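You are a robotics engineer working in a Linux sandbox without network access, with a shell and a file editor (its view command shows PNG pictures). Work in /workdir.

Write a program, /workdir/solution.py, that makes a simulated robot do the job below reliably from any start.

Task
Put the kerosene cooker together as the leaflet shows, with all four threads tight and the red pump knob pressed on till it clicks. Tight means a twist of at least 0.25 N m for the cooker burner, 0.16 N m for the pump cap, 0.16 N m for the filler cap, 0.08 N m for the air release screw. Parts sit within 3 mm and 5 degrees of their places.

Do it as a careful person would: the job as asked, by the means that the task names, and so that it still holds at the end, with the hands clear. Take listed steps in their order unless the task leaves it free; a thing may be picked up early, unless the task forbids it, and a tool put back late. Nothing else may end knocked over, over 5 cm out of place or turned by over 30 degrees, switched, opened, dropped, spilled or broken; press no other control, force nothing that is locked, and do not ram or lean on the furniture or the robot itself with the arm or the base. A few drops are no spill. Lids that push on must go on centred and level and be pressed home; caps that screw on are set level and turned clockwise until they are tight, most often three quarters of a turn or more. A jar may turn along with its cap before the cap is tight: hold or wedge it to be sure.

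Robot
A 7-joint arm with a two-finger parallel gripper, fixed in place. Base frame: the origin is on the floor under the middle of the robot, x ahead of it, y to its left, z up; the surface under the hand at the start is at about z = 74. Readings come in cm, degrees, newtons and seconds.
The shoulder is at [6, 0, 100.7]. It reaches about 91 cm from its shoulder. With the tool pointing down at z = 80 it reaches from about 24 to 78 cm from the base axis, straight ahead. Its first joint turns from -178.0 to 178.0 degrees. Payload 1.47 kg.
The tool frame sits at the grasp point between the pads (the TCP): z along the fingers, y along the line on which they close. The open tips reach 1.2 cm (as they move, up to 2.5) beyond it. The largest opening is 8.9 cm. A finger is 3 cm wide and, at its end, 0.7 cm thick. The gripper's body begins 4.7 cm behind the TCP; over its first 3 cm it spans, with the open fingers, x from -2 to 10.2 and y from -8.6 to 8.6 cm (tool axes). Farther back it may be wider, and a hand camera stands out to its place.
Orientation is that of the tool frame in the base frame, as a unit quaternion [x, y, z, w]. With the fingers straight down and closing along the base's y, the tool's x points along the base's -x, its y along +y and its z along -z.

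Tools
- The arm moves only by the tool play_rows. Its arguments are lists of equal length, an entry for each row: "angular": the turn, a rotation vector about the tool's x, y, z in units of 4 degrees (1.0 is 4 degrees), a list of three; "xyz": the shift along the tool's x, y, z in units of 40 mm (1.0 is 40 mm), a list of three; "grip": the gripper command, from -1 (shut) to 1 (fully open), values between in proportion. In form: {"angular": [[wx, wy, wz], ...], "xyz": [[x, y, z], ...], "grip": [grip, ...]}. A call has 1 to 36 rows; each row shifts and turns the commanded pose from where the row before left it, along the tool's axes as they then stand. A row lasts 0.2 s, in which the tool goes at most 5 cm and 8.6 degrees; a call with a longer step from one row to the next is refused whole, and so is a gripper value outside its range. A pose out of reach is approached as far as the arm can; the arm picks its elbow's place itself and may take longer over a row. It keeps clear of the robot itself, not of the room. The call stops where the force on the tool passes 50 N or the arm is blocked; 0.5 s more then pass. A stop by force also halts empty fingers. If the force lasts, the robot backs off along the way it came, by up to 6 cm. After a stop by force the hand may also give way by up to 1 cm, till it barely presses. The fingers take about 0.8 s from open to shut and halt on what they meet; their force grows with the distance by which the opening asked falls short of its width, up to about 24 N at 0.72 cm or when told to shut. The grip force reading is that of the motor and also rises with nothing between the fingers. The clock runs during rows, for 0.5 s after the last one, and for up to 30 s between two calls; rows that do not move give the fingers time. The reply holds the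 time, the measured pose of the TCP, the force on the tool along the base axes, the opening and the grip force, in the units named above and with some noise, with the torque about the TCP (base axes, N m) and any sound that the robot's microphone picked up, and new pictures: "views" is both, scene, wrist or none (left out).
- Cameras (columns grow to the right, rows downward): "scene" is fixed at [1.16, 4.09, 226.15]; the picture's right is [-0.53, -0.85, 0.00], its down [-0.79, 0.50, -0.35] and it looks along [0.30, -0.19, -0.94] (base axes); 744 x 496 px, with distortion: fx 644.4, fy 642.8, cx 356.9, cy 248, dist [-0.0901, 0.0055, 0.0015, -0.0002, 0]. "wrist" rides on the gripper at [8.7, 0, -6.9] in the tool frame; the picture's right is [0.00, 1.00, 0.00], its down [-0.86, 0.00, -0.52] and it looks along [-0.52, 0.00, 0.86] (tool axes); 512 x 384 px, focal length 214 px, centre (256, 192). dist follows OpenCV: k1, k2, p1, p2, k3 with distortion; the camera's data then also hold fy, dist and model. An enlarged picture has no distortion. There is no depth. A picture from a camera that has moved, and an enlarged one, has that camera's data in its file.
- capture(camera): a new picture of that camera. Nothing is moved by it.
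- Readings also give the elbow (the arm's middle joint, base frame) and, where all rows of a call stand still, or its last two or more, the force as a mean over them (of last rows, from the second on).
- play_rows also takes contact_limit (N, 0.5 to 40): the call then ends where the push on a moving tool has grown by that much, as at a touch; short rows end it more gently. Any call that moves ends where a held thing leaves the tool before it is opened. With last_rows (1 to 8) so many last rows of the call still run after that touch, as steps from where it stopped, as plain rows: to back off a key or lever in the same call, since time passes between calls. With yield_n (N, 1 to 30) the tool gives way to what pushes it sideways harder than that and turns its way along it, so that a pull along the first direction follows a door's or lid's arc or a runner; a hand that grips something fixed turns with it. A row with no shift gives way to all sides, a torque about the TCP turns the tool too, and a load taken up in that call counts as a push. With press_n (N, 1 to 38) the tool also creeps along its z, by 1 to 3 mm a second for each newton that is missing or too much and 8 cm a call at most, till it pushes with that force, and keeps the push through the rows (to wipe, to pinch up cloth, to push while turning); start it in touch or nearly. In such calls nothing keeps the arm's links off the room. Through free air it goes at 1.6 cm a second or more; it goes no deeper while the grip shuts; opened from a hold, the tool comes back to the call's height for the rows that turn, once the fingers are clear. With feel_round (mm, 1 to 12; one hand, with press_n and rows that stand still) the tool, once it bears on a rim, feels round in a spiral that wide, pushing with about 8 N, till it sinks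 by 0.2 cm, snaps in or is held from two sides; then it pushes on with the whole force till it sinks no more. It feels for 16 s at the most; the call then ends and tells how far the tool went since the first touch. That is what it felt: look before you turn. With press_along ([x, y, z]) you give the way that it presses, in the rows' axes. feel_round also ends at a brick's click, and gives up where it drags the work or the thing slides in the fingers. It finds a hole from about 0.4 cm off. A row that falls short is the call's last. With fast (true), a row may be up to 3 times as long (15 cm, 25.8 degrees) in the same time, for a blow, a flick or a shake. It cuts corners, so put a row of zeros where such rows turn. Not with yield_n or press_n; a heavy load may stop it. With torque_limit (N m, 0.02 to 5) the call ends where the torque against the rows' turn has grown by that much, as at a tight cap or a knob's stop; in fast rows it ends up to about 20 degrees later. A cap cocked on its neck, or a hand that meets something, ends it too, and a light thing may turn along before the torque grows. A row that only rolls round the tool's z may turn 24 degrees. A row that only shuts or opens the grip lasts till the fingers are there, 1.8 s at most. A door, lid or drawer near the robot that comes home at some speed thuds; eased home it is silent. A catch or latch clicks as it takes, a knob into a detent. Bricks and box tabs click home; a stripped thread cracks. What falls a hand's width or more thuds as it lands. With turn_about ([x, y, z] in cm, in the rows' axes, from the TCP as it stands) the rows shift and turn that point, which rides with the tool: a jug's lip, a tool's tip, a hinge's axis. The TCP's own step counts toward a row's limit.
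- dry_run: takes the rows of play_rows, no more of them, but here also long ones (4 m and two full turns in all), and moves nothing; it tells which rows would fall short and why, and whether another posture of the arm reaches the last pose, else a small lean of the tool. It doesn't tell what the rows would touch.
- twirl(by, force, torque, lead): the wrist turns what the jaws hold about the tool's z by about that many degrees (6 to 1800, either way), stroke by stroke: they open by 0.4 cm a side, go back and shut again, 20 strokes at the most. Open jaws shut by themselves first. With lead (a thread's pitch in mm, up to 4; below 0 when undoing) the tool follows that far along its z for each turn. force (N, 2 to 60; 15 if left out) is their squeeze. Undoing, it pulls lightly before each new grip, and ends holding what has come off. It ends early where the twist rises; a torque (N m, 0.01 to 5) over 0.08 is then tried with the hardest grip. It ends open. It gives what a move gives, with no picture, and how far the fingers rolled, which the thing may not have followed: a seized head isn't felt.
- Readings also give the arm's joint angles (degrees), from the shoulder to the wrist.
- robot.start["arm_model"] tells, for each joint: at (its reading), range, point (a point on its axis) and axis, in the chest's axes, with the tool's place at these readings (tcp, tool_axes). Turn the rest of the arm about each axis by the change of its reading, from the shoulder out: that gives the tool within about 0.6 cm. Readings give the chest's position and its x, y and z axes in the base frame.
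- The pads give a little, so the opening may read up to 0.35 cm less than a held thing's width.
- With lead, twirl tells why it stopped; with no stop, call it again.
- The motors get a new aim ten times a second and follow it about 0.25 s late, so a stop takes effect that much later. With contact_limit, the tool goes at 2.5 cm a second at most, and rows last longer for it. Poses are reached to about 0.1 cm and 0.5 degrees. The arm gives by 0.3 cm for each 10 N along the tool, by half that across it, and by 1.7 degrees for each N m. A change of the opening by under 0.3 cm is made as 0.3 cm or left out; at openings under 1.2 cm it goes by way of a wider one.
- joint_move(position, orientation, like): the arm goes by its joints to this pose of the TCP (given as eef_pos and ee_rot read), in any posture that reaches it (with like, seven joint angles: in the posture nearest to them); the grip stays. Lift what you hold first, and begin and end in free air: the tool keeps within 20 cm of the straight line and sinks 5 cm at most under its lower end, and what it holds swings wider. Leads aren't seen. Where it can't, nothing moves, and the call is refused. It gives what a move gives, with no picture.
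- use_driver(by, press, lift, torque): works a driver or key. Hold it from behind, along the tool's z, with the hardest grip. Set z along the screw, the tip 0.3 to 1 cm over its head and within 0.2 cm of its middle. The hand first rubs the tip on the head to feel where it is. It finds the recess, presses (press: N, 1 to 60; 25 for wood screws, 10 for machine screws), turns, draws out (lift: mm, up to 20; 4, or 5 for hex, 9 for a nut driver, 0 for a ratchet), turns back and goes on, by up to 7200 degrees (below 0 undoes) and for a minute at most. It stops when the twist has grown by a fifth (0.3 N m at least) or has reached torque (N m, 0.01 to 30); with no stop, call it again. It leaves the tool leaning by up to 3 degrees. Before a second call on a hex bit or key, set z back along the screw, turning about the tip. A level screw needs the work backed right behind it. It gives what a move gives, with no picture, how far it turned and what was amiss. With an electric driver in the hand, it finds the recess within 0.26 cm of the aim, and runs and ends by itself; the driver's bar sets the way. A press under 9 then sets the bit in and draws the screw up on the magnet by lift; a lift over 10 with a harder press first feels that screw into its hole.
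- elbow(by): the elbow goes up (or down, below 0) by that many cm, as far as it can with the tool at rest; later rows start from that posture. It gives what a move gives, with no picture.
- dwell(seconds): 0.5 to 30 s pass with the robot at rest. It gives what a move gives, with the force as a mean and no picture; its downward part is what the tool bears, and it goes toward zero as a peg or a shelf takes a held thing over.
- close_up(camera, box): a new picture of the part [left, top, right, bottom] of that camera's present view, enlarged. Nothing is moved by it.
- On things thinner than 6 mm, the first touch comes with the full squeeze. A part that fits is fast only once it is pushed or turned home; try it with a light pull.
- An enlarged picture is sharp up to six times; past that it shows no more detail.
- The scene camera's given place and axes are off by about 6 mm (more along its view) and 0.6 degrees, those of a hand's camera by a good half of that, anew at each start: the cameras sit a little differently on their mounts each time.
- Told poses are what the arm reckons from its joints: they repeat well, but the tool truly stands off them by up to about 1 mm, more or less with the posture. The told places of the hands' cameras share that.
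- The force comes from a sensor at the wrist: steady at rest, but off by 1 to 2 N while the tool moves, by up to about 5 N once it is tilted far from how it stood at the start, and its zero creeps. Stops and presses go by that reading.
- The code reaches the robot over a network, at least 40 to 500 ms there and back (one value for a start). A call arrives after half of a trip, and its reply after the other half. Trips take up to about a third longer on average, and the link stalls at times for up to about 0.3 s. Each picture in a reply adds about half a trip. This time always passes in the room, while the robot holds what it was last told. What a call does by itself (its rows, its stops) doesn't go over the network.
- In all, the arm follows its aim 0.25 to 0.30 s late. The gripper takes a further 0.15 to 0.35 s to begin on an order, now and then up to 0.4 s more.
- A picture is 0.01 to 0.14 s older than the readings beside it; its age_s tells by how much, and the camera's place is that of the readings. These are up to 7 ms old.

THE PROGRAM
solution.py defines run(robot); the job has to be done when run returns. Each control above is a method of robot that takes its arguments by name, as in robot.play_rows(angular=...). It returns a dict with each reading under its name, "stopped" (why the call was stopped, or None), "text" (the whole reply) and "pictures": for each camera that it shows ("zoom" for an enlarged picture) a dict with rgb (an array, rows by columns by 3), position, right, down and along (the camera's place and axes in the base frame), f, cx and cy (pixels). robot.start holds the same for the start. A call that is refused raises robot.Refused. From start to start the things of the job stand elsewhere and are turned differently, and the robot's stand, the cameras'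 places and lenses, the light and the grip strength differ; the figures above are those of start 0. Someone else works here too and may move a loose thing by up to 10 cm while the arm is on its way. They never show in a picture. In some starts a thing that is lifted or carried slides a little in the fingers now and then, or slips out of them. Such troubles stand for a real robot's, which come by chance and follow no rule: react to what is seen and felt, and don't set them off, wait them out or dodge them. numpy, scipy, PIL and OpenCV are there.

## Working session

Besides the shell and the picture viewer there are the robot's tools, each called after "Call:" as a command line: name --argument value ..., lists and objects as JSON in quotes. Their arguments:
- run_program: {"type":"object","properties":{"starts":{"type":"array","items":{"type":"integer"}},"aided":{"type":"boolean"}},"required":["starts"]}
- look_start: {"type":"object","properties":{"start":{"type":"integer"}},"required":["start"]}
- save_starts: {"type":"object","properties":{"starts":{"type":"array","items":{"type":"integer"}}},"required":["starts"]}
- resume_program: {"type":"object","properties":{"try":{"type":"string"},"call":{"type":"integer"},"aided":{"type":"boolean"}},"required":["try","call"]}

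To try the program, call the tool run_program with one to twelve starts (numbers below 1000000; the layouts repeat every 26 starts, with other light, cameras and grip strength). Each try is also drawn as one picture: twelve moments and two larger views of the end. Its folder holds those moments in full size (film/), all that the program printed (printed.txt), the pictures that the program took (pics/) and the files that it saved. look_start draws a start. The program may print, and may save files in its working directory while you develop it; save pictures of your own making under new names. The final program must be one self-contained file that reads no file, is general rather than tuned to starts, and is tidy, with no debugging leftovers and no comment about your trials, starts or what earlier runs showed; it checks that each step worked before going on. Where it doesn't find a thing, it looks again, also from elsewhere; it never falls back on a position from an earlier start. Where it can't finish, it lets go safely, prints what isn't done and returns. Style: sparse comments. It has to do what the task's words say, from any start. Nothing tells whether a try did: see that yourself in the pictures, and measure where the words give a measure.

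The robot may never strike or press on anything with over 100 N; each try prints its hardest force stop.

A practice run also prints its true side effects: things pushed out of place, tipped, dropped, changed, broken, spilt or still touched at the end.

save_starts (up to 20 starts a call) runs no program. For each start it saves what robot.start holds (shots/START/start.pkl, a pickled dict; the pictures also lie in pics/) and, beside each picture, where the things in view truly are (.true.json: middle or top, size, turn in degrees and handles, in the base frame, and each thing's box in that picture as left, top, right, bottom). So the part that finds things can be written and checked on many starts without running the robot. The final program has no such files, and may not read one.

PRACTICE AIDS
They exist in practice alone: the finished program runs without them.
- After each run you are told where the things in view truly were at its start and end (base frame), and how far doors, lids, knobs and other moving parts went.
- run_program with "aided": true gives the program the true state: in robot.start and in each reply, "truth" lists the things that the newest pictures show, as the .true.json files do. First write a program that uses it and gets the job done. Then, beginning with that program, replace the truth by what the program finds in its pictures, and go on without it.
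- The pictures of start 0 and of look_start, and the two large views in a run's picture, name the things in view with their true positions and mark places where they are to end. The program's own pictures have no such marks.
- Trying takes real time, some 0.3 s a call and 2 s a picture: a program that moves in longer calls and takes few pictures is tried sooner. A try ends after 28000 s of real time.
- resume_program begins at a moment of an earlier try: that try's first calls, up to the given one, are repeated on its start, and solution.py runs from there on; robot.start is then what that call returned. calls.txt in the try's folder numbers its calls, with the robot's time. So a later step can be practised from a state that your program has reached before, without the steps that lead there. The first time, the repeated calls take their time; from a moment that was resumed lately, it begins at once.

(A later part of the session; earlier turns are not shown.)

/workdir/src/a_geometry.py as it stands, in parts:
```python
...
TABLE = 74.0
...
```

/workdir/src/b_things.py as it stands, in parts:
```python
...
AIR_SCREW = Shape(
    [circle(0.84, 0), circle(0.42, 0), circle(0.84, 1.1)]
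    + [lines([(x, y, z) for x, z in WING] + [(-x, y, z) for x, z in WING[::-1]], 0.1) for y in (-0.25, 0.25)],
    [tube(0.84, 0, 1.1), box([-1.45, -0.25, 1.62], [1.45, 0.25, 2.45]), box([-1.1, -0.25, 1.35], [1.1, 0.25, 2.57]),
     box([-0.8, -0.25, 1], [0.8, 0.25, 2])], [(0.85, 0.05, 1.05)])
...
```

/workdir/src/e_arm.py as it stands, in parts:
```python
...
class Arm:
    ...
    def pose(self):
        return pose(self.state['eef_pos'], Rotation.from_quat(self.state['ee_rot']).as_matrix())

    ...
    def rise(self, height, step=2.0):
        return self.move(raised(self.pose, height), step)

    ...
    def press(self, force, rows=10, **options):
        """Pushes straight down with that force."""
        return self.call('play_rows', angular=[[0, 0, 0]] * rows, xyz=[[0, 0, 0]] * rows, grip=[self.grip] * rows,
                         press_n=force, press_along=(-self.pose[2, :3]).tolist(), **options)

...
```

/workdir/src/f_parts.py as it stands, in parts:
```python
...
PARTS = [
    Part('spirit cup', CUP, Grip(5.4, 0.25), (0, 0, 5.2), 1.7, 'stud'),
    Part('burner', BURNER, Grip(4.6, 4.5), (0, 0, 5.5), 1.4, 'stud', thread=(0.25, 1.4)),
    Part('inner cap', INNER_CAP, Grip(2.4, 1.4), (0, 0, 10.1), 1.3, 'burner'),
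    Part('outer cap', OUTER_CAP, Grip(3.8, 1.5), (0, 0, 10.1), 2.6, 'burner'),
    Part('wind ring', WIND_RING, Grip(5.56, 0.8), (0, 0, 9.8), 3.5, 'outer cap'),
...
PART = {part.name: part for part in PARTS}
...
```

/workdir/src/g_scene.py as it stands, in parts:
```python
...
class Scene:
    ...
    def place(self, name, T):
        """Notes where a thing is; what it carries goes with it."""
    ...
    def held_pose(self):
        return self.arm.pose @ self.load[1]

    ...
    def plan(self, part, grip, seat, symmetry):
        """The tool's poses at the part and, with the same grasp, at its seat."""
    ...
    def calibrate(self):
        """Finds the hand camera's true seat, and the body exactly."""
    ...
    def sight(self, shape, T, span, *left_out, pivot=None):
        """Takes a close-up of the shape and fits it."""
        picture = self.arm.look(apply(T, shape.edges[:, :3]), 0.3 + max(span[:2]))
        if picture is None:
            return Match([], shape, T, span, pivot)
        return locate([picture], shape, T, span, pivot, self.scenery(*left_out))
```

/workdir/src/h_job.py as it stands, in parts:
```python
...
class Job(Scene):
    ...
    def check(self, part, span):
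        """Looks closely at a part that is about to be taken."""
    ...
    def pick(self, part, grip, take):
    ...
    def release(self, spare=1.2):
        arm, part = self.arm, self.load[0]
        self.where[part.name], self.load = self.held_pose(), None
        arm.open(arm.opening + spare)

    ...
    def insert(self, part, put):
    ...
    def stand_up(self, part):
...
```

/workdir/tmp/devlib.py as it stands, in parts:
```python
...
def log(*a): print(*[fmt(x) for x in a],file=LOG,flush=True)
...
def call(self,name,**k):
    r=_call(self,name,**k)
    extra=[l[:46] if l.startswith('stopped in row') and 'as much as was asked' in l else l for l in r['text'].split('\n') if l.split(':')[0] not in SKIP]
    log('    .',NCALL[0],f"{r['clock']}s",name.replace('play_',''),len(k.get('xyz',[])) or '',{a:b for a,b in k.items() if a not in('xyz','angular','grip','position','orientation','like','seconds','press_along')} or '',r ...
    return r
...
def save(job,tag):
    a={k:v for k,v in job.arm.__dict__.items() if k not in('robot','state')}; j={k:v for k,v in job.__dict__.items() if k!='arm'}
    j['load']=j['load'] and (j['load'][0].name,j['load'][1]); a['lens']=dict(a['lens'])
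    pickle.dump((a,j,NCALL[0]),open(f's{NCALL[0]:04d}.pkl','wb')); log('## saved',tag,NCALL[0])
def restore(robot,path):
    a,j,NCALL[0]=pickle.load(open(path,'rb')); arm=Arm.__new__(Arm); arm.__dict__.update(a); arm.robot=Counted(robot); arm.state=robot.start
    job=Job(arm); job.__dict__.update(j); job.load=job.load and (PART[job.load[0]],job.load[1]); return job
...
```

```bash
cd /workdir; cat tmp/devlib.py tmp/exp3.py tmp/off.py tmp/st.py build.sh; ls runs/012_start4 | head -80; grep -v "^    \. .* dwell\|^    \. .* rows [0-9]*  \[" runs/012_start4/log.txt | cut -c1-260 | tail -70
```

```text
# ======== dev only
import pickle, os, time, traceback
LOG=open('log.txt','w'); COUNT=[0]; NCALL=[0]
def fmt(x): return np.round(x,2).tolist() if isinstance(x,np.ndarray) else round(float(x),2) if isinstance(x,(float,np.floating)) else x
def log(*a): print(*[fmt(x) for x in a],file=LOG,flush=True)
class Counted:
    def __init__(s,r): s.r=r; s.start=r.start; s.Refused=r.Refused
    def __getattr__(s,n):
        def f(**k):
            NCALL[0]+=1
            return getattr(s.r,n)(**k)
        return f
_init=Arm.__init__
def init(self,robot): _init(self,Counted(robot))
Arm.__init__=init
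_call=Arm.call
SKIP=('clock','eef_pos','ee_rot','wrist_force','moment','opening','finger_force','joint angles','elbow','chest position','chest axes',"joints allow a turn about the tool's z of",'mean force')
def call(self,name,**k):
    r=_call(self,name,**k)
    extra=[l[:46] if l.startswith('stopped in row') and 'as much as was asked' in l else l for l in r['text'].split('\n') if l.split(':')[0] not in SKIP]
    log('    .',NCALL[0],f"{r['clock']}s",name.replace('play_',''),len(k.get('xyz',[])) or '',{a:b for a,b in k.items() if a not in('xyz','angular','grip','position','orientation','like','seconds','press_along')} or '',r['eef_pos'],'F',r.get('mean force',r['wrist_force']),'M',r['moment'],'o',r['opening'],r['finger_force'],['q']+[round(x) for x in r['joint angles']] if len(k.get('xyz',[]))>8 and len(k)==3 or name in('joint_move','twirl') else '',extra or '')
    return r
Arm.call=call
_locate=locate
def locate(pictures,shape,T,span,pivot=None,others=Shape()):
    m=_locate(pictures,shape,T,span,pivot,others); COUNT[0]+=1
    name=[k for k,v in {**SHAPES,**{a:b[0] for a,b in MARKS.items()},'spigot':SPIGOT}.items() if v is shape] or ['?']
    log('  fit',COUNT[0],name[0],'score',m.score,'n',m.count,'x',m.x[m.span>0],'at',m.pose[:3,3])
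    for j,p in enumerate(pictures[:4]):
        im=p.rgb[:,:,::-1].copy()
        for u in p.project(apply(m.pose,p.outline(shape,m.pose,others)[:,:3])): cv2.circle(im,tuple(np.round(u).astype(int)),1,(255,255,0),-1)
        cv2.imwrite(f'f{COUNT[0]:03d}_{j}_{name[0].replace(" ","")}.jpg',im)
    pickle.dump(([(cv2.imencode('.png',p.rgb)[1],p.f,p.centre,p.told,p.camera,p.hand.solids) for p in pictures],name[0],T,span,pivot,others.solids,m.pose),open(f'f{COUNT[0]:03d}.pkl','wb'))
    return m
def save(job,tag):
    a={k:v for k,v in job.arm.__dict__.items() if k not in('robot','state')}; j={k:v for k,v in job.__dict__.items() if k!='arm'}
    j['load']=j['load'] and (j['load'][0].name,j['load'][1]); a['lens']=dict(a['lens'])
    pickle.dump((a,j,NCALL[0]),open(f's{NCALL[0]:04d}.pkl','wb')); log('## saved',tag,NCALL[0])
def restore(robot,path):
    a,j,NCALL[0]=pickle.load(open(path,'rb')); arm=Arm.__new__(Arm); arm.__dict__.update(a); arm.robot=Counted(robot); arm.state=robot.start
    job=Job(arm); job.__dict__.update(j); job.load=job.load and (PART[job.load[0]],job.load[1]); return job
def logged(cls,name,show=lambda a,r:''):
    f=getattr(cls,name)
    def g(self,*a,**k):
        t=time.process_time(); r=f(self,*a,**k); log('--',name,*[getattr(x,'name',x) for x in a if isinstance(x,(Part,str,list))],show(self,r),f'{time.process_time()-t:.1f}cpu'); return r
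    setattr(cls,name,g)
logged(Scene,'plan',lambda s,r:(fmt(r[0]),[fmt(np.round(s.arm.polar(T))) for T in r[1:] if T is not None]))
logged(Scene,'calibrate',lambda s,r:(fmt(s.arm.mount),fmt(s.where['body'][:2,3]),fmt(heading(s.where['body'][:3,0]))))
logged(Scene,'note',lambda s,r:('missing',r,{k:fmt(np.round(T[:2,3],1)) for k,T in s.where.items()}))
def run(robot):
    job=Job(Arm(robot)); arm=job.arm
    job.prepare(); save(job,'prepared')
    for part in PARTS[:2]:
        log('==',part.name)
        _,take,put=job.plan(part,part.grip,job.where['body']@part.seat,part.symmetry)
        job.pick(part,part.grip,take); seat=job.insert(part,put)
        log('after',job.held_pose()[:3,3]-seat[:3,3]); save(job,'touched')
        if part.thread:
            arm.press(10,feel_round=3); log('felt',job.held_pose()[:3,3]-seat[:3,3])
            for i in range(14):
                r=arm.call('twirl',by=180,force=20,torque=0.33,lead=1.0)
                m=job.sight(part.shape,raised(seat,.5),[.2,.2,1.2,0,0,0],part.name,'spirit cup')
                if r['stopped']: break
            job.load=None; job.where[part.name]=m.pose
        else: job.release()
        job.carrier[part.name]='body'; arm.rise(6); save(job,'done')
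import pickle,time,glob,sys,os
os.chdir('/workdir')
exec(''.join(open(f).read() for f in sorted(glob.glob('src/[a-z]_*.py'))))
sys.path.insert(0,'tmp'); from vis import sheet
TRUE = {'spirit cup':'spirit cup','cooker burner':'burner','inner burner cap':'inner cap','outer burner cap':'outer cap','wind ring':'wind ring','pan support':'pan support','air release screw':'air screw','filler cap':'filler cap','pump plunger':'plunger','pump cap':'pump cap','pump knob':'knob','kerosene cooker body':'body'}
def true_where(truth):
    w={}; n=0
    for t in truth:
        T=standing(*t['centre'][:2],t['yaw']); name=TRUE.get(t['name'])
        if t['name']=='cooker leg': n+=1; w[f'leg {n}']=raised(T,.6)
        elif t['name']=='leaflet': w['leaflet']=T@pose(R=turn('z',90))@pose([-7.4,0,0])
        elif name=='body': w[name]=T@pose([-6.78,.14,0])
        elif name=='plunger': w[name]=raised(T,.6); w['block']=T
        elif name=='air screw': w[name]=T@SCREW_LYING
        elif name: w[name]=T
    if n==4:
        L=[w[f'leg {i}'] for i in (1,2,3,4)]; w['holder']=pose(np.r_[np.mean([l[:2,3] for l in L],0),TABLE],L[0][:3,:3])
    return w
def mkpic(rgb,f,centre,told,hand,camera=None):
    p=Picture(dict(rgb=rgb,f=f,cx=centre[0]+.5,cy=centre[1]+.5,position=told[:3,3],right=told[:3,0],down=told[:3,1],along=told[:3,2]),hand=hand)
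    if camera is not None: p.camera=camera
    return p
def draw(im,p,shape,T,others=Shape(),c=(255,255,0)):
    for u in p.project(apply(T,p.outline(shape,T,others)[:,:3])): cv2.circle(im,tuple(np.round(u).astype(int)),1,c,-1)
    return im
import pickle,json
exec(open('src/a_geometry.py').read()+open('src/b_things.py').read())
for n in range(26):
    d={}
    for c in('scene','wrist'):
        t=json.load(open(f'shots/{n}/pics/000_{c}.true.json')); t=t if isinstance(t,list) else t['things']
        for x in t: d[x['name']+(str(x['centre']) if x['name']=='cooker leg' else '')]=x
    s=pickle.load(open(f'shots/{n}/start.pkl','rb')); sh=np.array([6,0])
    pol=lambda p:(round(np.hypot(*(p[:2]-sh))),round(heading(p[:2]-sh)))
    b=d.get('kerosene cooker body'); out=[n]
    if b:
        B=standing(*b['centre'][:2],b['yaw'])@pose([-6.78,.14,0]); out+=['stud',pol(B[:3,3]),'v/f/p',[pol(apply(B,[*q,0]))[0] for q in(VALVE,FILLER,PUMP)],'yaw',round(wrap(b['yaw']-heading(B[:2,3]-sh)))]
    a=d.get('air release screw')
    if a: out+=['screw',pol(np.array(a['centre'])),round(wrap(a['yaw']-heading(a['centre'][:2]-sh)))]
    P=[pol(np.array(x['centre'])) for k,x in d.items() if k!='leaflet']
    out+=['dist',min(p[0] for p in P),max(p[0] for p in P),'bear',min(p[1] for p in P),max(p[1] for p in P),'start',pol(np.array(s['eef_pos'])),round(s['eef_pos'][2]),len(d)]
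    print(*out)
#!/bin/sh
cd /workdir; cat src/[a-z]_*.py $1 > solution.py; python3 -m py_compile solution.py
calls.txt
f001.pkl
f001_0_spiritcup.jpg
f002.pkl
f002_0_spiritcup.jpg
f003.pkl
f003_0_spiritcup.jpg
f004.pkl
f004_0_spiritcup.jpg
f005.pkl
f005_0_spiritcup.jpg
f006.pkl
f006_0_spiritcup.jpg
f007.pkl
f007_0_stud.jpg
f008.pkl
f008_0_burner.jpg
f009.pkl
f009_0_burner.jpg
f010.pkl
f010_0_burner.jpg
f011.pkl
f011_0_burner.jpg
f012.pkl
f012_0_burner.jpg
f013.pkl
f013_0_burner.jpg
f014.pkl
f014_0_stud.jpg
f015.pkl
f015_0_burner.jpg
f016.pkl
f016_0_burner.jpg
f017.pkl
f017_0_burner.jpg
f018.pkl
f018_0_burner.jpg
f019.pkl
f019_0_burner.jpg
f020.pkl
f020_0_burner.jpg
f021.pkl
f021_0_burner.jpg
f022.pkl
f022_0_burner.jpg
f023.pkl
f023_0_burner.jpg
film
film.png
log.txt
pics
printed.txt
s0075.pkl
s0098.pkl
s0100.pkl
s0122.pkl
s0151.pkl
solution.py
    . 10 14.3s joint_move   [57.56, 6.57, 118.02] F [-0.6, 0.4, -0.2] M [-0.05, -0.13, -0.02] o 8.89 0.0 ['q', 6, -10, 1, 102, 0, 63, 0] 
    . 27 27.6s joint_move   [26.08, 47.94, 117.99] F [0.0, -0.2, 0.3] M [0.01, 0.0, 0.02] o 8.89 0.1 ['q', 65, -10, 2, 102, 0, 63, 0] 
    . 37 42.3s joint_move   [37.57, -41.31, 117.95] F [-0.2, -0.2, 0.2] M [0.05, -0.05, 0.03] o 8.89 0.1 ['q', -54, -10, 1, 102, 0, 63, 0] 
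-- note ['body'] ('missing', [], {'body': [48.7, 4.7]}) 11.4cpu
    . 46 64.0s joint_move   [48.21, 8.66, 104.99] F [-0.1, -0.1, 0.0] M [0.02, -0.02, 0.0] o 8.89 0.0 ['q', 10, -9, 1, 113, 0, 76, 0] 
-- calibrate ([-0.06, 0.09, 0.48, -0.06, -0.37, -0.08], [48.62, 5.02], -85.31) 4.5cpu
-- note ['leaflet', 'holder', 'block', 'pan support', 'knob', 'burner', 'spirit cup', 'pump cap', 'air screw', 'wind ring', 'outer cap', 'filler cap', 'inner cap'] ('missing', [], {'body': [48.6, 5.0], 'leaflet': [71.7, -9.6], 'leg 1': [48.8, 20.1], 'leg 2': [
## saved prepared 75
== spirit cup
-- plan spirit cup (7.19, [[44.0, 64.0, 76.0, 1.0, -0.0], [7.0, 43.0, 82.0, -2.0, 0.0]]) 0.1cpu
    . 78 125.7s joint_move   [51.79, 44.76, 83.44] F [-0.2, 0.0, -0.1] M [-0.01, -0.04, -0.01] o 6.98 0.1 ['q', 44, 41, 1, 80, 0, 59, 0] 
  fit 1 spirit cup score 0.74 n 162 x [-0.0, -0.04] at [51.79, 44.72, 74.0]
  fit 2 spirit cup score 0.72 n 162 x [-0.05, -0.02] at [51.74, 44.7, 74.0]
    . 86 135.2s rows 9 {'contact_limit': 6} [51.75, 44.68, 76.5] F [-0.1, 0.1, 0.0] M [-0.01, -0.01, 0.0] o 6.98 0.1  
  fit 3 spirit cup score 0.59 n 162 x [-0.01, 0.04] at [51.74, 44.75, 78.94]
  fit 4 spirit cup score 0.63 n 162 x [0.05, 0.03, -0.05, 0.19] at [51.77, 44.8, 78.99]
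  fit 5 spirit cup score 0.62 n 162 x [-0.0, -0.0] at [48.74, 4.95, 87.43]
  fit 6 spirit cup score 0.63 n 162 x [0.04, -0.01, -0.04, -0.03] at [48.78, 4.97, 87.47]
  fit 7 stud score 0.68 n 66 x [-0.03, 0.03] at [48.59, 5.05, 74.0]
    . 97 156.4s rows 23 {'contact_limit': 5} [48.6, 5.06, 81.67] F [-0.3, -0.2, 0.7] M [0.03, -0.01, 0.0] o 5.4 28.2  ['stopped in row 20: the force on the tool chang']
after [-0.0, 0.01, -0.07]
## saved touched 98
## saved done 100
== burner
-- plan burner (7.06, [[33.0, 69.0, 81.0, -3.0, 0.0], [7.0, 43.0, 86.0, -2.0, 0.0]]) 0.1cpu
  fit 8 burner score 0.73 n 185 x [-0.05, -0.04] at [63.76, 37.26, 74.0]
  fit 9 burner score 0.69 n 183 x [-0.02, -0.02] at [63.74, 37.25, 74.0]
    . 108 173.6s rows 9 {'contact_limit': 6} [63.75, 37.3, 80.84] F [-0.2, 0.1, 0.1] M [-0.02, -0.03, 0.0] o 6.19 0.1  
  fit 10 burner score 0.58 n 165 x [-0.02, -0.02] at [63.73, 37.25, 78.95]
  fit 11 burner score 0.64 n 164 x [0.03, -0.03, -0.08, -0.08] at [63.77, 37.28, 79.03]
  fit 12 burner score 0.53 n 165 x [0.01, 0.0] at [48.65, 5.0, 87.58]
  fit 13 burner score 0.62 n 163 x [0.05, -0.0, -0.07, -0.38] at [48.65, 5.01, 87.65]
  fit 14 stud score 0.65 n 24 x [-0.01, 0.01] at [48.61, 5.03, 74.0]
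    . 121 194.9s rows 21 {'contact_limit': 5} [48.57, 5.06, 86.92] F [-0.1, 0.0, 0.1] M [-0.02, 0.04, 0.01] o 4.61 27.9  ['stopped in row 13: the force on the tool chang']
after [-0.06, 0.01, 0.6]
## saved touched 122
    . 123 212.6s rows 10 {'press_n': 10, 'feel_round': 3} [48.18, 4.96, 86.93] F [-0.36, -0.95, 6.58] M [0.07, 0.03, 0.03] o 4.61 27.4  ['the tool went since the first touch: [-0.38, -0.08, 0.0]', 'stopped in row 10: it sank and bears again, or is held from tw
felt [-0.32, -0.06, 0.61]
    . 124 231.2s twirl  {'by': 180, 'force': 20, 'torque': 0.33, 'lead': 1.0} [48.18, 4.95, 86.85] F [0.07, 0.3, 0.16] M [-0.01, -0.01, 0.01] o 6.84 0.1 ['q', 12, -1, -6, 136, 0, 44, 2] ['fingers rolled: 180.0', 'strokes: 3']
  fit 15 burner score 0.63 n 181 x [-0.37, -0.08, 0.02] at [48.23, 4.95, 80.02]
    . 127 252.6s twirl  {'by': 180, 'force': 20, 'torque': 0.33, 'lead': 1.0} [48.14, 4.96, 86.8] F [-0.08, 0.3, -0.27] M [0.02, -0.01, 0.01] o 6.84 0.0 ['q', 10, -1, -3, 136, 0, 44, 2] ['fingers rolled: 180.0', 'strokes: 3']
  fit 16 burner score 0.64 n 181 x [-0.39, -0.06, -0.04] at [48.22, 4.97, 79.96]
    . 130 273.7s twirl  {'by': 180, 'force': 20, 'torque': 0.33, 'lead': 1.0} [48.26, 4.96, 86.78] F [0.25, 0.22, -0.43] M [-0.03, 0.03, 0.01] o 6.84 0.1 ['q', 8, -1, -2, 136, 1, 44, 1] ['fingers rolled: 180.0', 'strokes: 3']
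  fit 17 burner score 0.62 n 181 x [-0.37, -0.07, -0.11] at [48.24, 4.96, 79.89]
    . 133 294.6s twirl  {'by': 180, 'force': 20, 'torque': 0.33, 'lead': 1.0} [48.22, 4.93, 86.71] F [-0.1, 0.07, 0.11] M [0.01, -0.03, 0.01] o 6.84 0.0 ['q', 7, -1, -1, 136, 1, 44, 1] ['fingers rolled: 180.0', 'strokes: 3']
  fit 18 burner score 0.62 n 181 x [-0.37, -0.07, -0.2] at [48.23, 4.96, 79.8]
    . 136 315.0s twirl  {'by': 180, 'force': 20, 'torque': 0.33, 'lead': 1.0} [48.24, 4.95, 86.66] F [-0.24, 0.0, -0.13] M [0.02, -0.04, 0.01] o 6.84 0.0 ['q', 6, -1, 0, 136, 1, 44, 1] ['fingers rolled: 180.0', 'strokes: 3']
  fit 19 burner score 0.63 n 181 x [-0.37, -0.05, -0.26] at [48.24, 4.98, 79.74]
    . 139 335.8s twirl  {'by': 180, 'force': 20, 'torque': 0.33, 'lead': 1.0} [48.21, 4.94, 86.61] F [-0.16, 0.24, -0.1] M [0.0, -0.04, 0.01] o 6.84 0.1 ['q', 6, -1, 1, 136, 2, 44, 0] ['fingers rolled: 180.0', 'strokes: 3']
  fit 20 burner score 0.62 n 182 x [-0.36, -0.05, -0.34] at [48.24, 4.98, 79.66]
    . 142 356.6s twirl  {'by': 180, 'force': 20, 'torque': 0.33, 'lead': 1.0} [48.26, 4.91, 86.54] F [-0.3, 0.21, -0.33] M [0.0, -0.06, 0.02] o 6.8 0.0 ['q', 5, 0, 1, 136, 3, 44, 0] ['fingers rolled: 180.0', 'strokes: 3']
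  fit 21 burner score 0.63 n 182 x [-0.38, -0.07, -0.43] at [48.22, 4.96, 79.57]
    . 145 377.6s twirl  {'by': 180, 'force': 20, 'torque': 0.33, 'lead': 1.0} [48.2, 4.91, 86.52] F [0.09, 0.47, 0.14] M [-0.07, 0.04, 0.01] o 6.8 0.2 ['q', 5, 0, 1, 136, 3, 44, -1] ['fingers rolled: 180.0', 'strokes: 3']
  fit 22 burner score 0.63 n 182 x [-0.38, -0.05, -0.49] at [48.22, 4.98, 79.51]
    . 148 393.4s twirl  {'by': 180, 'force': 20, 'torque': 0.33, 'lead': 1.0} [48.19, 4.94, 86.57] F [0.26, 0.23, -0.34] M [-0.03, -0.02, 0.02] o 6.84 0.0 ['q', 5, 0, 1, 136, 2, 44, 26] ['fingers rolled: 11.0', 'strokes: 2', 'stopped: the twist at the wrist ro
  fit 23 burner score 0.63 n 182 x [-0.38, -0.05, -0.48] at [48.23, 4.97, 79.52]
## saved done 151
```

View /workdir/start0/pics/000_scene.png

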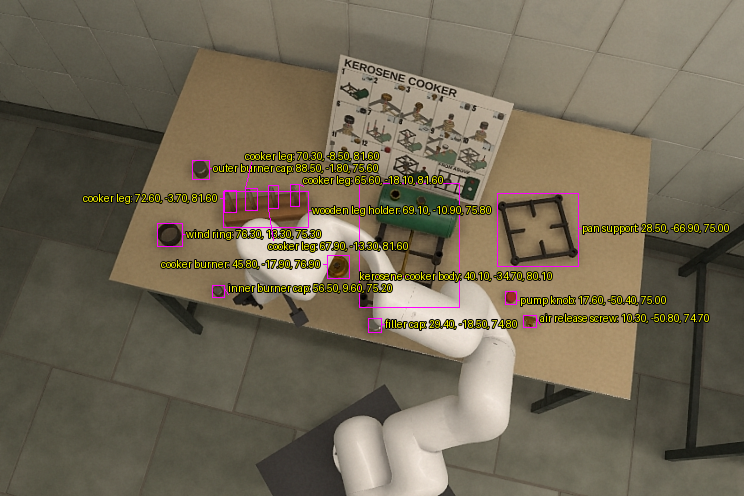

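```bash
cd /workdir; cat > tmp/exp4.py <<'EOF'
def run(robot):
    job=restore(robot,'/workdir/runs/012_start4/s0151.pkl'); arm=job.arm
    burner=job.where['burner']; job.place('body',pose([-.38,-.06,0])@job.where['body']); job.where['burner']=burner
    try:
      for part in PARTS[2:10]:
        log('==',part.name)
        _,take,put=job.plan(part,part.grip,job.where['body']@part.seat,part.symmetry)
        job.pick(part,part.grip,take); seat=job.insert(part,put)
        log('after',job.held_pose()[:3,3]-seat[:3,3], 'foot', job.held_pose()[2,3]-TABLE); save(job,'touched')
        job.release()
        job.carrier[part.name]='body'; arm.rise(6); 
        job.sight(part.shape,job.where[part.name],[.3,.3,.6,0,0,0],part.name)
        save(job,'done')
    except Exception: log(traceback.format_exc())
EOF
cat tmp/devlib.py tmp/exp4.py > tmp/d.py; ./build.sh tmp/d.py; tail -3 runs/012_start4/calls.txt | cut -c1-200
cat > tmp/L <<'EOF'
#!/bin/sh
grep -v "^    \. .* dwell\|^    \. .* rows [0-9]*  \[\|joint_move" $1/log.txt | cut -c1-${2:-230}
EOF
chmod +x tmp/L
```

```text
149 394.6 s dwell
150 394.8 s close_up
151 396.6 s play_rows
```

Call:
resume_program --try "012_start4" --call 151

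```text
start 4: the program ran to its end; ended at 758 s after 226 calls; force stops 0; side effects: none; picture: runs/013_start4/film.png
truly, at the start (base frame, cm): kerosene cooker body middle [49.1, -1.7, 80.1], turned -85.0 degrees; spirit cup middle [51.7, 44.7, 74.7], turned 56.0 degrees; inner burner cap middle [30.2, 31.3, 75.2], turned -7.0 degrees; outer burner cap middle [33.8, -3.0, 75.6], turned -61.0 degrees; wind ring middle [38.3, 31.7, 75.3], turned -106.0 degrees; cooker leg middle [49.4, 36.1, 81.6], turned -92.0 degrees; cooker leg middle [49.2, 30.8, 81.6], turned -92.0 degrees; cooker leg middle [49.0, 25.4, 81.6], turned -92.0 degrees; cooker leg middle [48.8, 20.1, 81.6], turned -92.0 degrees; pan support middle [54.6, -35.5, 75.0], turned 178.0 degrees; pump plunger middle [39.8, -25.6, 79.5], turned -123.0 degrees; cooker burner middle [63.7, 37.2, 76.9], turned 97.0 degrees; pump cap middle [28.8, -21.5, 74.7], turned 158.0 degrees; pump knob middle [32.5, -43.6, 75.0], turned -6.0 degrees; filler cap middle [40.1, -55.8, 74.8], turned 152.0 degrees; air release screw middle [38.3, -36.2, 74.7], turned -90.0 degrees
truly, at the end (base frame, cm): kerosene cooker body middle [48.9, -1.8, 80.1], turned -84.0 degrees; spirit cup middle [48.2, 5.0, 79.9], turned 17.0 degrees; outer burner cap middle [48.3, 4.9, 85.7], turned -57.0 degrees; wind ring middle [48.3, 5.0, 85.1], turned -147.0 degrees; cooker leg middle [56.4, -1.7, 82.2], turned -131.0 degrees; cooker leg middle [41.5, -3.2, 82.2], turned -145.0 degrees; cooker leg middle [54.9, 13.1, 82.2], turned -100.0 degrees; cooker leg middle [40.0, 11.7, 82.2], turned -101.0 degrees; pan support middle [48.1, 5.0, 89.0], turned -174.0 degrees; pump plunger middle [39.8, -25.6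, 79.5], turned -123.0 degrees; cooker burner middle [48.2, 5.0, 82.4], turned 55.0 degrees; pump cap middle [28.8, -21.5, 74.7], turned 158.0 degrees; pump knob middle [32.5, -43.6, 75.0], turned -6.0 degrees; filler cap middle [40.1, -55.8, 74.8], turned 152.0 degrees; air release screw middle [38.3, -36.2, 74.7], turned -90.0 degrees; wooden leg holder middle [49.1, 28.1, 75.8], turned -92.0 degrees
```

```bash
cd /workdir; tmp/L runs/013_start4 200
```

```text
== inner cap
-- plan inner cap (7.17, [[52.0, 40.0, 78.0, -7.0, -0.0], [7.0, 43.0, 88.0, -2.0, 0.0]]) 0.1cpu
  fit 1 inner cap score 0.74 n 98 x [0.02, -0.05] at [30.24, 31.29, 74.0]
  fit 2 inner cap score 0.72 n 98 x [0.01, -0.0] at [30.25, 31.29, 74.0]
    . 159 408.9s rows 7 {'contact_limit': 6} [30.25, 31.33, 77.87] F [0.0, -0.4, -0.2] M [0.06, -0.01, 0.02] o 4.0 0.0  
  fit 3 inner cap score 0.58 n 98 x [-0.02, -0.02] at [30.22, 31.3, 78.97]
  fit 4 inner cap score 0.58 n 98 x [-0.04, -0.02, 0.01, -0.61] at [30.19, 31.27, 78.96]
  fit 5 inner cap score 0.54 n 98 x [0.0, 0.0] at [48.2, 4.99, 89.92]
  fit 6 inner cap score 0.54 n 98 x [-0.01, 0.0, 0.01, -0.32] at [48.17, 4.99, 89.91]
  fit 7 burner score 0.66 n 184 x [0.03, -0.02] at [48.26, 4.96, 79.52]
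    . 170 427.9s rows 20 {'contact_limit': 5} [48.26, 4.98, 87.99] F [-0.4, 0.3, 0.4] M [-0.04, -0.02, 0.01] o 2.41 27.7  ['stopped in row 16: the force on the tool chang']
after [-0.02, 0.02, 0.01] foot 10.11
## saved touched 171
  fit 8 inner cap score 0.77 n 98 x [0.06, 0.01, 0.06] at [48.29, 4.98, 84.17]
## saved done 175
== outer cap
-- plan outer cap (7.01, [[-6.0, 28.0, 78.0, 6.0, 0.0], [7.0, 43.0, 88.0, -2.0, 0.0]]) 0.1cpu
  fit 9 outer cap score 0.69 n 152 x [0.0, -0.01] at [33.83, -2.99, 74.0]
  fit 10 outer cap score 0.67 n 152 x [-0.05, -0.0] at [33.78, -2.99, 74.0]
    . 189 451.8s rows 10 {'contact_limit': 6} [33.79, -3.02, 77.85] F [-0.1, -0.5, -0.1] M [0.08, -0.03, 0.02] o 5.4 0.1  
  fit 11 outer cap score 0.68 n 148 x [0.01, 0.05] at [33.77, -3.01, 79.03]
  fit 12 outer cap score 0.69 n 148 x [0.03, 0.05, -0.03, -0.14] at [33.79, -3.01, 79.06]
  fit 13 outer cap score 0.69 n 148 x [-0.0, 0.0] at [48.25, 4.96, 91.9]
  fit 14 outer cap score 0.7 n 148 x [0.02, 0.0, -0.03, -0.21] at [48.27, 4.96, 91.93]
  fit 15 burner score 0.69 n 165 x [0.03, -0.03] at [48.26, 4.95, 79.52]
    . 200 472.8s rows 29 {'contact_limit': 5} [48.3, 4.91, 87.98] F [-0.3, -0.2, 0.4] M [0.04, -0.02, 0.02] o 3.82 28.2  ['stopped in row 25: the force on the tool chang']
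after [0.04, -0.03, 0.01] foot 10.11
## saved touched 201
  fit 16 outer cap score 0.71 n 152 x [0.0, 0.01, 0.01] at [48.3, 4.93, 84.12]
## saved done 205
== wind ring
-- plan wind ring (7.19, [[45.0, 45.0, 77.0, 0.0, -0.0], [7.0, 43.0, 87.0, -2.0, 0.0]]) 0.1cpu
  fit 17 wind ring score 0.72 n 158 x [0.03, -0.05] at [38.33, 31.77, 74.0]
  fit 18 wind ring score 0.69 n 158 x [-0.01, -0.01] at [38.32, 31.76, 74.0]
    . 220 499.1s rows 11 {'contact_limit': 6} [38.24, 31.64, 76.88] F [-0.3, 0.0, -0.2] M [0.01, -0.06, 0.02] o 7.2 0.0  
  fit 19 wind ring score 0.63 n 156 x [0.03, -0.02] at [38.33, 31.8, 79.02]
  fit 20 wind ring score 0.64 n 158 x [0.06, -0.01, -0.04, 0.7] at [38.36, 31.83, 79.06]
  fit 21 wind ring score 0.6 n 156 x [-0.02, -0.0] at [48.21, 4.97, 94.09]
  fit 22 wind ring score 0.63 n 156 x [0.02, -0.0, -0.03, 0.53] at [48.26, 4.97, 94.13]
  fit 23 outer cap score 0.66 n 135 x [0.0, 0.01] at [48.3, 4.92, 84.11]
    . 231 521.8s rows 35 {'contact_limit': 5} [48.19, 4.95, 86.7] F [-0.6, -0.2, 0.1] M [0.04, -0.07, 0.02] o 5.51 28.0  ['stopped in row 31: the force on the tool chang']
after [0.02, 0.04, -0.01] foot 9.79
## saved touched 232
  fit 24 wind ring score 0.68 n 153 x [0.05, -0.0, 0.02] at [48.37, 4.96, 83.81]
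## saved done 236
== leg 1
-- plan leg 1 (7.19, [[25.0, 47.0, 87.0, 2.0, 0.0], [19.0, 36.0, 88.0, 1.0, -0.0]]) 0.1cpu
  fit 25 leg 1 score 0.73 n 93 x [-0.01, -0.04] at [48.8, 20.08, 74.6]
  fit 26 leg 1 score 0.7 n 93 x [0.02, 0.02] at [48.82, 20.09, 74.6]
    . 244 540.3s rows 16 {'contact_limit': 6} [48.79, 20.1, 87.36] F [-0.3, -0.2, -0.5] M [0.04, -0.06, 0.03] o 2.81 0.1  
  fit 27 leg 1 score 0.67 n 109 x [-0.04, -0.01] at [48.8, 20.09, 79.62]
  fit 28 leg 1 score 0.67 n 110 x [-0.04, -0.01, 0.01, 0.25] at [48.84, 20.11, 79.61]
  fit 29 leg 1 score 0.65 n 108 x [-0.0, 0.0] at [40.27, 11.86, 83.67]
  fit 30 leg 1 score 0.66 n 109 x [-0.03, 0.0, 0.03, 0.33] at [40.3, 11.87, 83.64]
  fit 31 socket 1 score 0.73 n 55 x [-0.1, -0.12] at [40.04, 11.7, 74.0]
    . 262 567.9s rows 36 {'contact_limit': 5} [40.05, 11.72, 87.93] F [-0.1, 0.1, -0.1] M [-0.01, -0.05, 0.02] o 1.19 27.6  ['stopped in row 34: the force on the tool chang']
after [0.02, 0.0, -0.03] foot 1.17
## saved touched 263
  fit 32 leg 1 score 0.7 n 89 x [-0.03, -0.03, -0.02] at [40.03, 11.67, 75.15]
## saved done 267
== leg 2
-- plan leg 2 (7.17, [[31.0, 50.0, 87.0, -3.0, 0.0], [15.0, 51.0, 88.0, 5.0, -0.0]]) 0.1cpu
  fit 33 leg 1 score 0.73 n 93 x [-0.01, -0.04] at [49.02, 25.4, 74.6]
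  fit 34 leg 1 score 0.7 n 93 x [-0.0, -0.01] at [49.01, 25.39, 74.6]
    . 275 586.4s rows 17 {'contact_limit': 6} [49.01, 25.4, 87.33] F [-0.2, -0.6, -0.8] M [0.08, -0.04, 0.03] o 2.81 0.1  
  fit 35 leg 1 score 0.69 n 109 x [-0.05, 0.0] at [48.96, 25.34, 79.53]
  fit 36 leg 1 score 0.69 n 110 x [-0.07, 0.0, 0.03, 0.39] at [49.01, 25.37, 79.5]
  fit 37 leg 1 score 0.61 n 109 x [-0.01, 0.0] at [55.08, 13.0, 83.79]
  fit 38 leg 1 score 0.64 n 110 x [0.09, -0.0, -0.07, 0.12] at [55.19, 13.05, 83.86]
  fit 39 socket 1 score 0.7 n 55 x [-0.14, 0.11] at [54.96, 13.15, 74.0]
    . 286 606.7s rows 36 {'contact_limit': 5} [55.06, 13.21, 87.94] F [0.0, -0.5, 0.5] M [0.08, 0.01, 0.02] o 1.19 27.9  ['stopped in row 34: the force on the tool chang']
after [0.01, -0.03, -0.01] foot 1.19
## saved touched 287
  fit 40 leg 1 score 0.67 n 89 x [-0.04, -0.02, 0.03] at [54.93, 13.1, 75.22]
## saved done 291
== leg 3
-- plan leg 3 (7.16, [[35.0, 53.0, 87.0, 7.0, 0.0], [-5.0, 36.0, 88.0, -5.0, 0.0]]) 0.1cpu
  fit 41 leg 1 score 0.74 n 93 x [-0.02, 0.04] at [49.23, 30.81, 74.6]
  fit 42 leg 1 score 0.7 n 93 x [-0.01, -0.01] at [49.22, 30.8, 74.6]
    . 299 625.0s rows 17 {'contact_limit': 6} [49.24, 30.8, 87.26] F [-0.3, -0.4, -0.2] M [0.05, -0.07, 0.03] o 2.77 0.0  
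  fit 43 leg 1 score 0.68 n 109 x [-0.01, 0.02] at [49.21, 30.78, 79.6]
  fit 44 leg 1 score 0.69 n 109 x [0.0, 0.02, -0.0, 0.25] at [49.26, 30.83, 79.6]
  fit 45 leg 1 score 0.58 n 109 x [0.0, -0.0] at [41.44, -3.22, 83.97]
  fit 46 leg 1 score 0.59 n 109 x [-0.03, 0.0, 0.03, 0.28] at [41.45, -3.23, 83.94]
  fit 47 socket 1 score 0.72 n 55 x [0.14, -0.11] at [41.51, -3.24, 74.0]
    . 312 649.7s rows 36 {'contact_limit': 5} [41.57, -3.22, 87.84] F [-0.7, -0.8, 0.0] M [-0.02, -0.08, 0.02] o 1.19 28.2  ['stopped in row 33: the force on the tool chang']
after [-0.0, 0.05, -0.02] foot 1.18
## saved touched 313
  fit 48 leg 1 score 0.69 n 89 x [-0.09, 0.0, 0.01] at [41.42, -3.18, 75.19]
## saved done 317
== leg 4
-- plan leg 4 (7.17, [[40.0, 56.0, 87.0, 3.0, 0.0], [-2.0, 50.0, 88.0, 7.0, 0.0]]) 0.1cpu
  fit 49 leg 1 score 0.73 n 93 x [-0.01, -0.02] at [49.45, 36.08, 74.6]
  fit 50 leg 1 score 0.7 n 93 x [0.0, 0.0] at [49.45, 36.09, 74.6]
    . 325 670.5s rows 17 {'contact_limit': 6} [49.47, 36.11, 87.23] F [-0.3, -0.2, 0.1] M [0.03, -0.06, 0.03] o 2.77 0.1  
  fit 51 leg 1 score 0.64 n 110 x [-0.03, 0.01] at [49.37, 36.03, 79.6]
  fit 52 leg 1 score 0.64 n 110 x [-0.06, 0.01, 0.03, 0.41] at [49.41, 36.07, 79.57]
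  fit 53 leg 1 score 0.58 n 110 x [0.0, -0.0] at [56.24, -1.87, 83.67]
  fit 54 leg 1 score 0.6 n 104 x [0.09, -0.01, -0.07, -0.13] at [56.3, -1.86, 83.74]
  fit 55 socket 1 score 0.68 n 55 x [0.09, 0.11] at [56.42, -1.79, 74.0]
    . 338 696.2s rows 36 {'contact_limit': 5} [56.49, -1.76, 87.92] F [-0.3, -0.6, 0.6] M [0.0, -0.05, 0.03] o 1.19 27.5  ['stopped in row 34: the force on the tool chang']
after [0.04, 0.07, 0.01] foot 1.21
## saved touched 339
  fit 56 leg 1 score 0.61 n 89 x [-0.0, 0.02, 0.02] at [56.45, -1.69, 75.23]
## saved done 343
== pan support
-- plan pan support (7.09, [[-34.0, 64.0, 77.0, 32.0, 0.0], [6.0, 47.0, 91.0, -2.0, 0.0]]) 0.0cpu
  fit 57 pan support score 0.65 n 339 x [-0.0, 0.03, -0.13] at [54.62, -35.6, 74.0]
  fit 58 pan support score 0.62 n 292 x [-0.04, -0.01, -0.07] at [54.59, -35.62, 74.0]
    . 351 717.7s rows 9 {'contact_limit': 6} [59.45, -35.83, 76.94] F [0.0, -0.2, -0.5] M [0.02, -0.02, 0.03] o 2.09 0.0  
  fit 59 pan support score 0.54 n 236 x [-0.01, -0.03] at [54.59, -35.55, 79.01]
  fit 60 pan support score 0.6 n 237 x [-0.03, -0.02, -0.02, 0.82] at [54.6, -35.56, 78.96]
  fit 61 pan support score 0.51 n 236 x [-0.0, 0.01] at [48.33, 4.83, 96.56]
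  fit 62 pan support score 0.56 n 237 x [-0.03, 0.02, -0.02, 0.72] at [48.32, 4.81, 96.52]
  fit 63 spigot score 0.6 n 53 x [-0.05, 0.01] at [40.01, 11.71, 75.17]
  fit 64 spigot score 0.69 n 52 x [-0.05, -0.03] at [54.91, 13.09, 75.19]
  fit 65 spigot score 0.77 n 53 x [-0.08, 0.01] at [41.43, -3.17, 75.18]
  fit 66 spigot score 0.79 n 52 x [0.0, 0.02] at [56.45, -1.7, 75.21]
    . 372 752.9s rows 21 {'contact_limit': 5} [53.1, 5.44, 90.93] F [-0.8, 0.0, -1.9] M [0.01, -0.31, 0.03] o 0.61 27.6  ['stopped in row 19: the force on the tool chang']
after [-0.05, -0.01, -0.04] foot 13.96
## saved touched 373
  fit 67 pan support score 0.62 n 326 x [0.06, -0.04, 0.05] at [48.21, 4.94, 88.01]
## saved done 377
```

View /workdir/runs/013_start4/film.png

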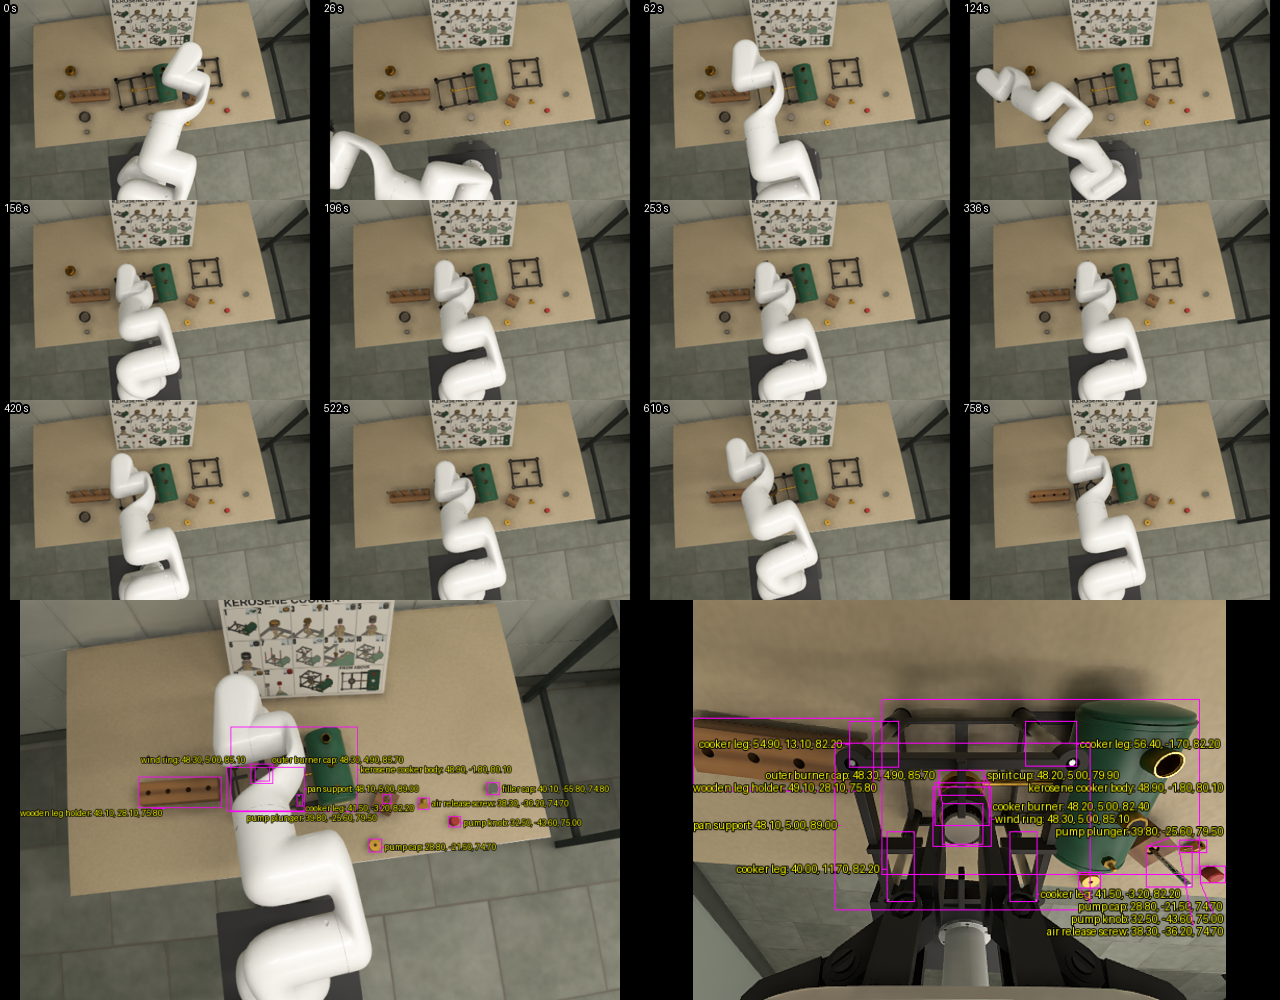

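```bash
cd /workdir; head -2 runs/013_start4/calls.txt; tail -2 runs/013_start4/calls.txt; cat > tmp/exp5.py <<'EOF'
def run(robot):
    job=restore(robot,'/workdir/runs/013_start4/s0377.pkl'); arm=job.arm
    job.calibrate()
    try:
      part=PART['air screw']
      job.stand_up(part); save(job,'stood')
      job.check(part,1.2)
      for part in PARTS[10:]:
        log('==',part.name)
        _,take,put=job.plan(part,part.grip,job.where['body']@part.seat,part.symmetry)
        job.pick(part,part.grip,take); seat=job.insert(part,put)
        log('after',job.held_pose()[:3,3]-seat[:3,3], 'foot', job.held_pose()[2,3]-TABLE); save(job,'touched')
        if part.thread:
            job.where[part.name]=job.held_pose()
            for i in range(10):
                r=arm.call('twirl',by=360,force=20,torque=part.thread[0]*1.3,lead=1.0)
                m=job.sight(part.shape,job.where[part.name],[.2,.2,.8,0,0,90*(part.shape is AIR_SCREW)],part.name); job.where[part.name]=m.pose
                if r['stopped']: break
            job.load=None
        elif part.name=='knob':
            for f in (10,20,30): arm.press(f); log('foot', job.held_pose()[2,3]-TABLE)
            job.release()
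        else: job.release()
        job.carrier[part.name]='body'; arm.rise(6); 
        job.sight(part.shape,job.where[part.name],[.3,.3,.8,0,0,0],part.name)
        save(job,'done')
    except Exception: log(traceback.format_exc())
EOF
cat tmp/devlib.py tmp/exp5.py > tmp/d.py; ./build.sh tmp/d.py
```

```text
1 6.6 s play_rows
2 7.8 s dwell
376 758.0 s dwell
377 758.2 s close_up
```

Call:
resume_program --try "013_start4" --call 377

```text
start 4: the program ran to its end; ended at 1640 s after 257 calls; force stops 0; side effects: none; picture: runs/014_start4/film.png
truly, at the start (base frame, cm): kerosene cooker body middle [49.1, -1.7, 80.1], turned -85.0 degrees; spirit cup middle [51.7, 44.7, 74.7], turned 56.0 degrees; inner burner cap middle [30.2, 31.3, 75.2], turned -7.0 degrees; outer burner cap middle [33.8, -3.0, 75.6], turned -61.0 degrees; wind ring middle [38.3, 31.7, 75.3], turned -106.0 degrees; cooker leg middle [49.4, 36.1, 81.6], turned -92.0 degrees; cooker leg middle [49.2, 30.8, 81.6], turned -92.0 degrees; cooker leg middle [49.0, 25.4, 81.6], turned -92.0 degrees; cooker leg middle [48.8, 20.1, 81.6], turned -92.0 degrees; pan support middle [54.6, -35.5, 75.0], turned 178.0 degrees; pump plunger middle [39.8, -25.6, 79.5], turned -123.0 degrees; cooker burner middle [63.7, 37.2, 76.9], turned 97.0 degrees; pump cap middle [28.8, -21.5, 74.7], turned 158.0 degrees; pump knob middle [32.5, -43.6, 75.0], turned -6.0 degrees; filler cap middle [40.1, -55.8, 74.8], turned 152.0 degrees; air release screw middle [38.3, -36.2, 74.7], turned -90.0 degrees
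truly, at the end (base frame, cm): kerosene cooker body middle [48.7, -1.9, 80.1], turned -84.0 degrees; spirit cup middle [48.0, 4.9, 79.9], turned 17.0 degrees; outer burner cap middle [48.1, 4.8, 85.7], turned -56.0 degrees; wind ring middle [48.1, 4.9, 85.1], turned -146.0 degrees; cooker leg middle [56.3, -1.8, 82.2], turned -130.0 degrees; cooker leg middle [41.3, -3.3, 82.2], turned -145.0 degrees; cooker leg middle [54.7, 13.1, 82.2], turned -100.0 degrees; cooker leg middle [39.8, 11.6, 82.2], turned -100.0 degrees; pan support middle [48.0, 4.9, 89.0], turned -174.0 degrees; pump plunger middle [55.7, -11.6, 84.9], turned -98.0 degrees; cooker burner middle [48.0, 4.9, 82.4], turned 56.0 degrees; pump cap middle [55.8, -11.6, 86.0], turned -4.0 degrees; pump knob middle [55.7, -11.6, 89.7], turned 45.0 degrees; filler cap middle [49.4, -12.3, 85.9], turned -130.0 degrees; air release screw middle [43.2, -12.9, 87.1], turned -25.0 degrees; leaflet middle [82.0, -10.3, 87.3], turned -94.0 degrees
```

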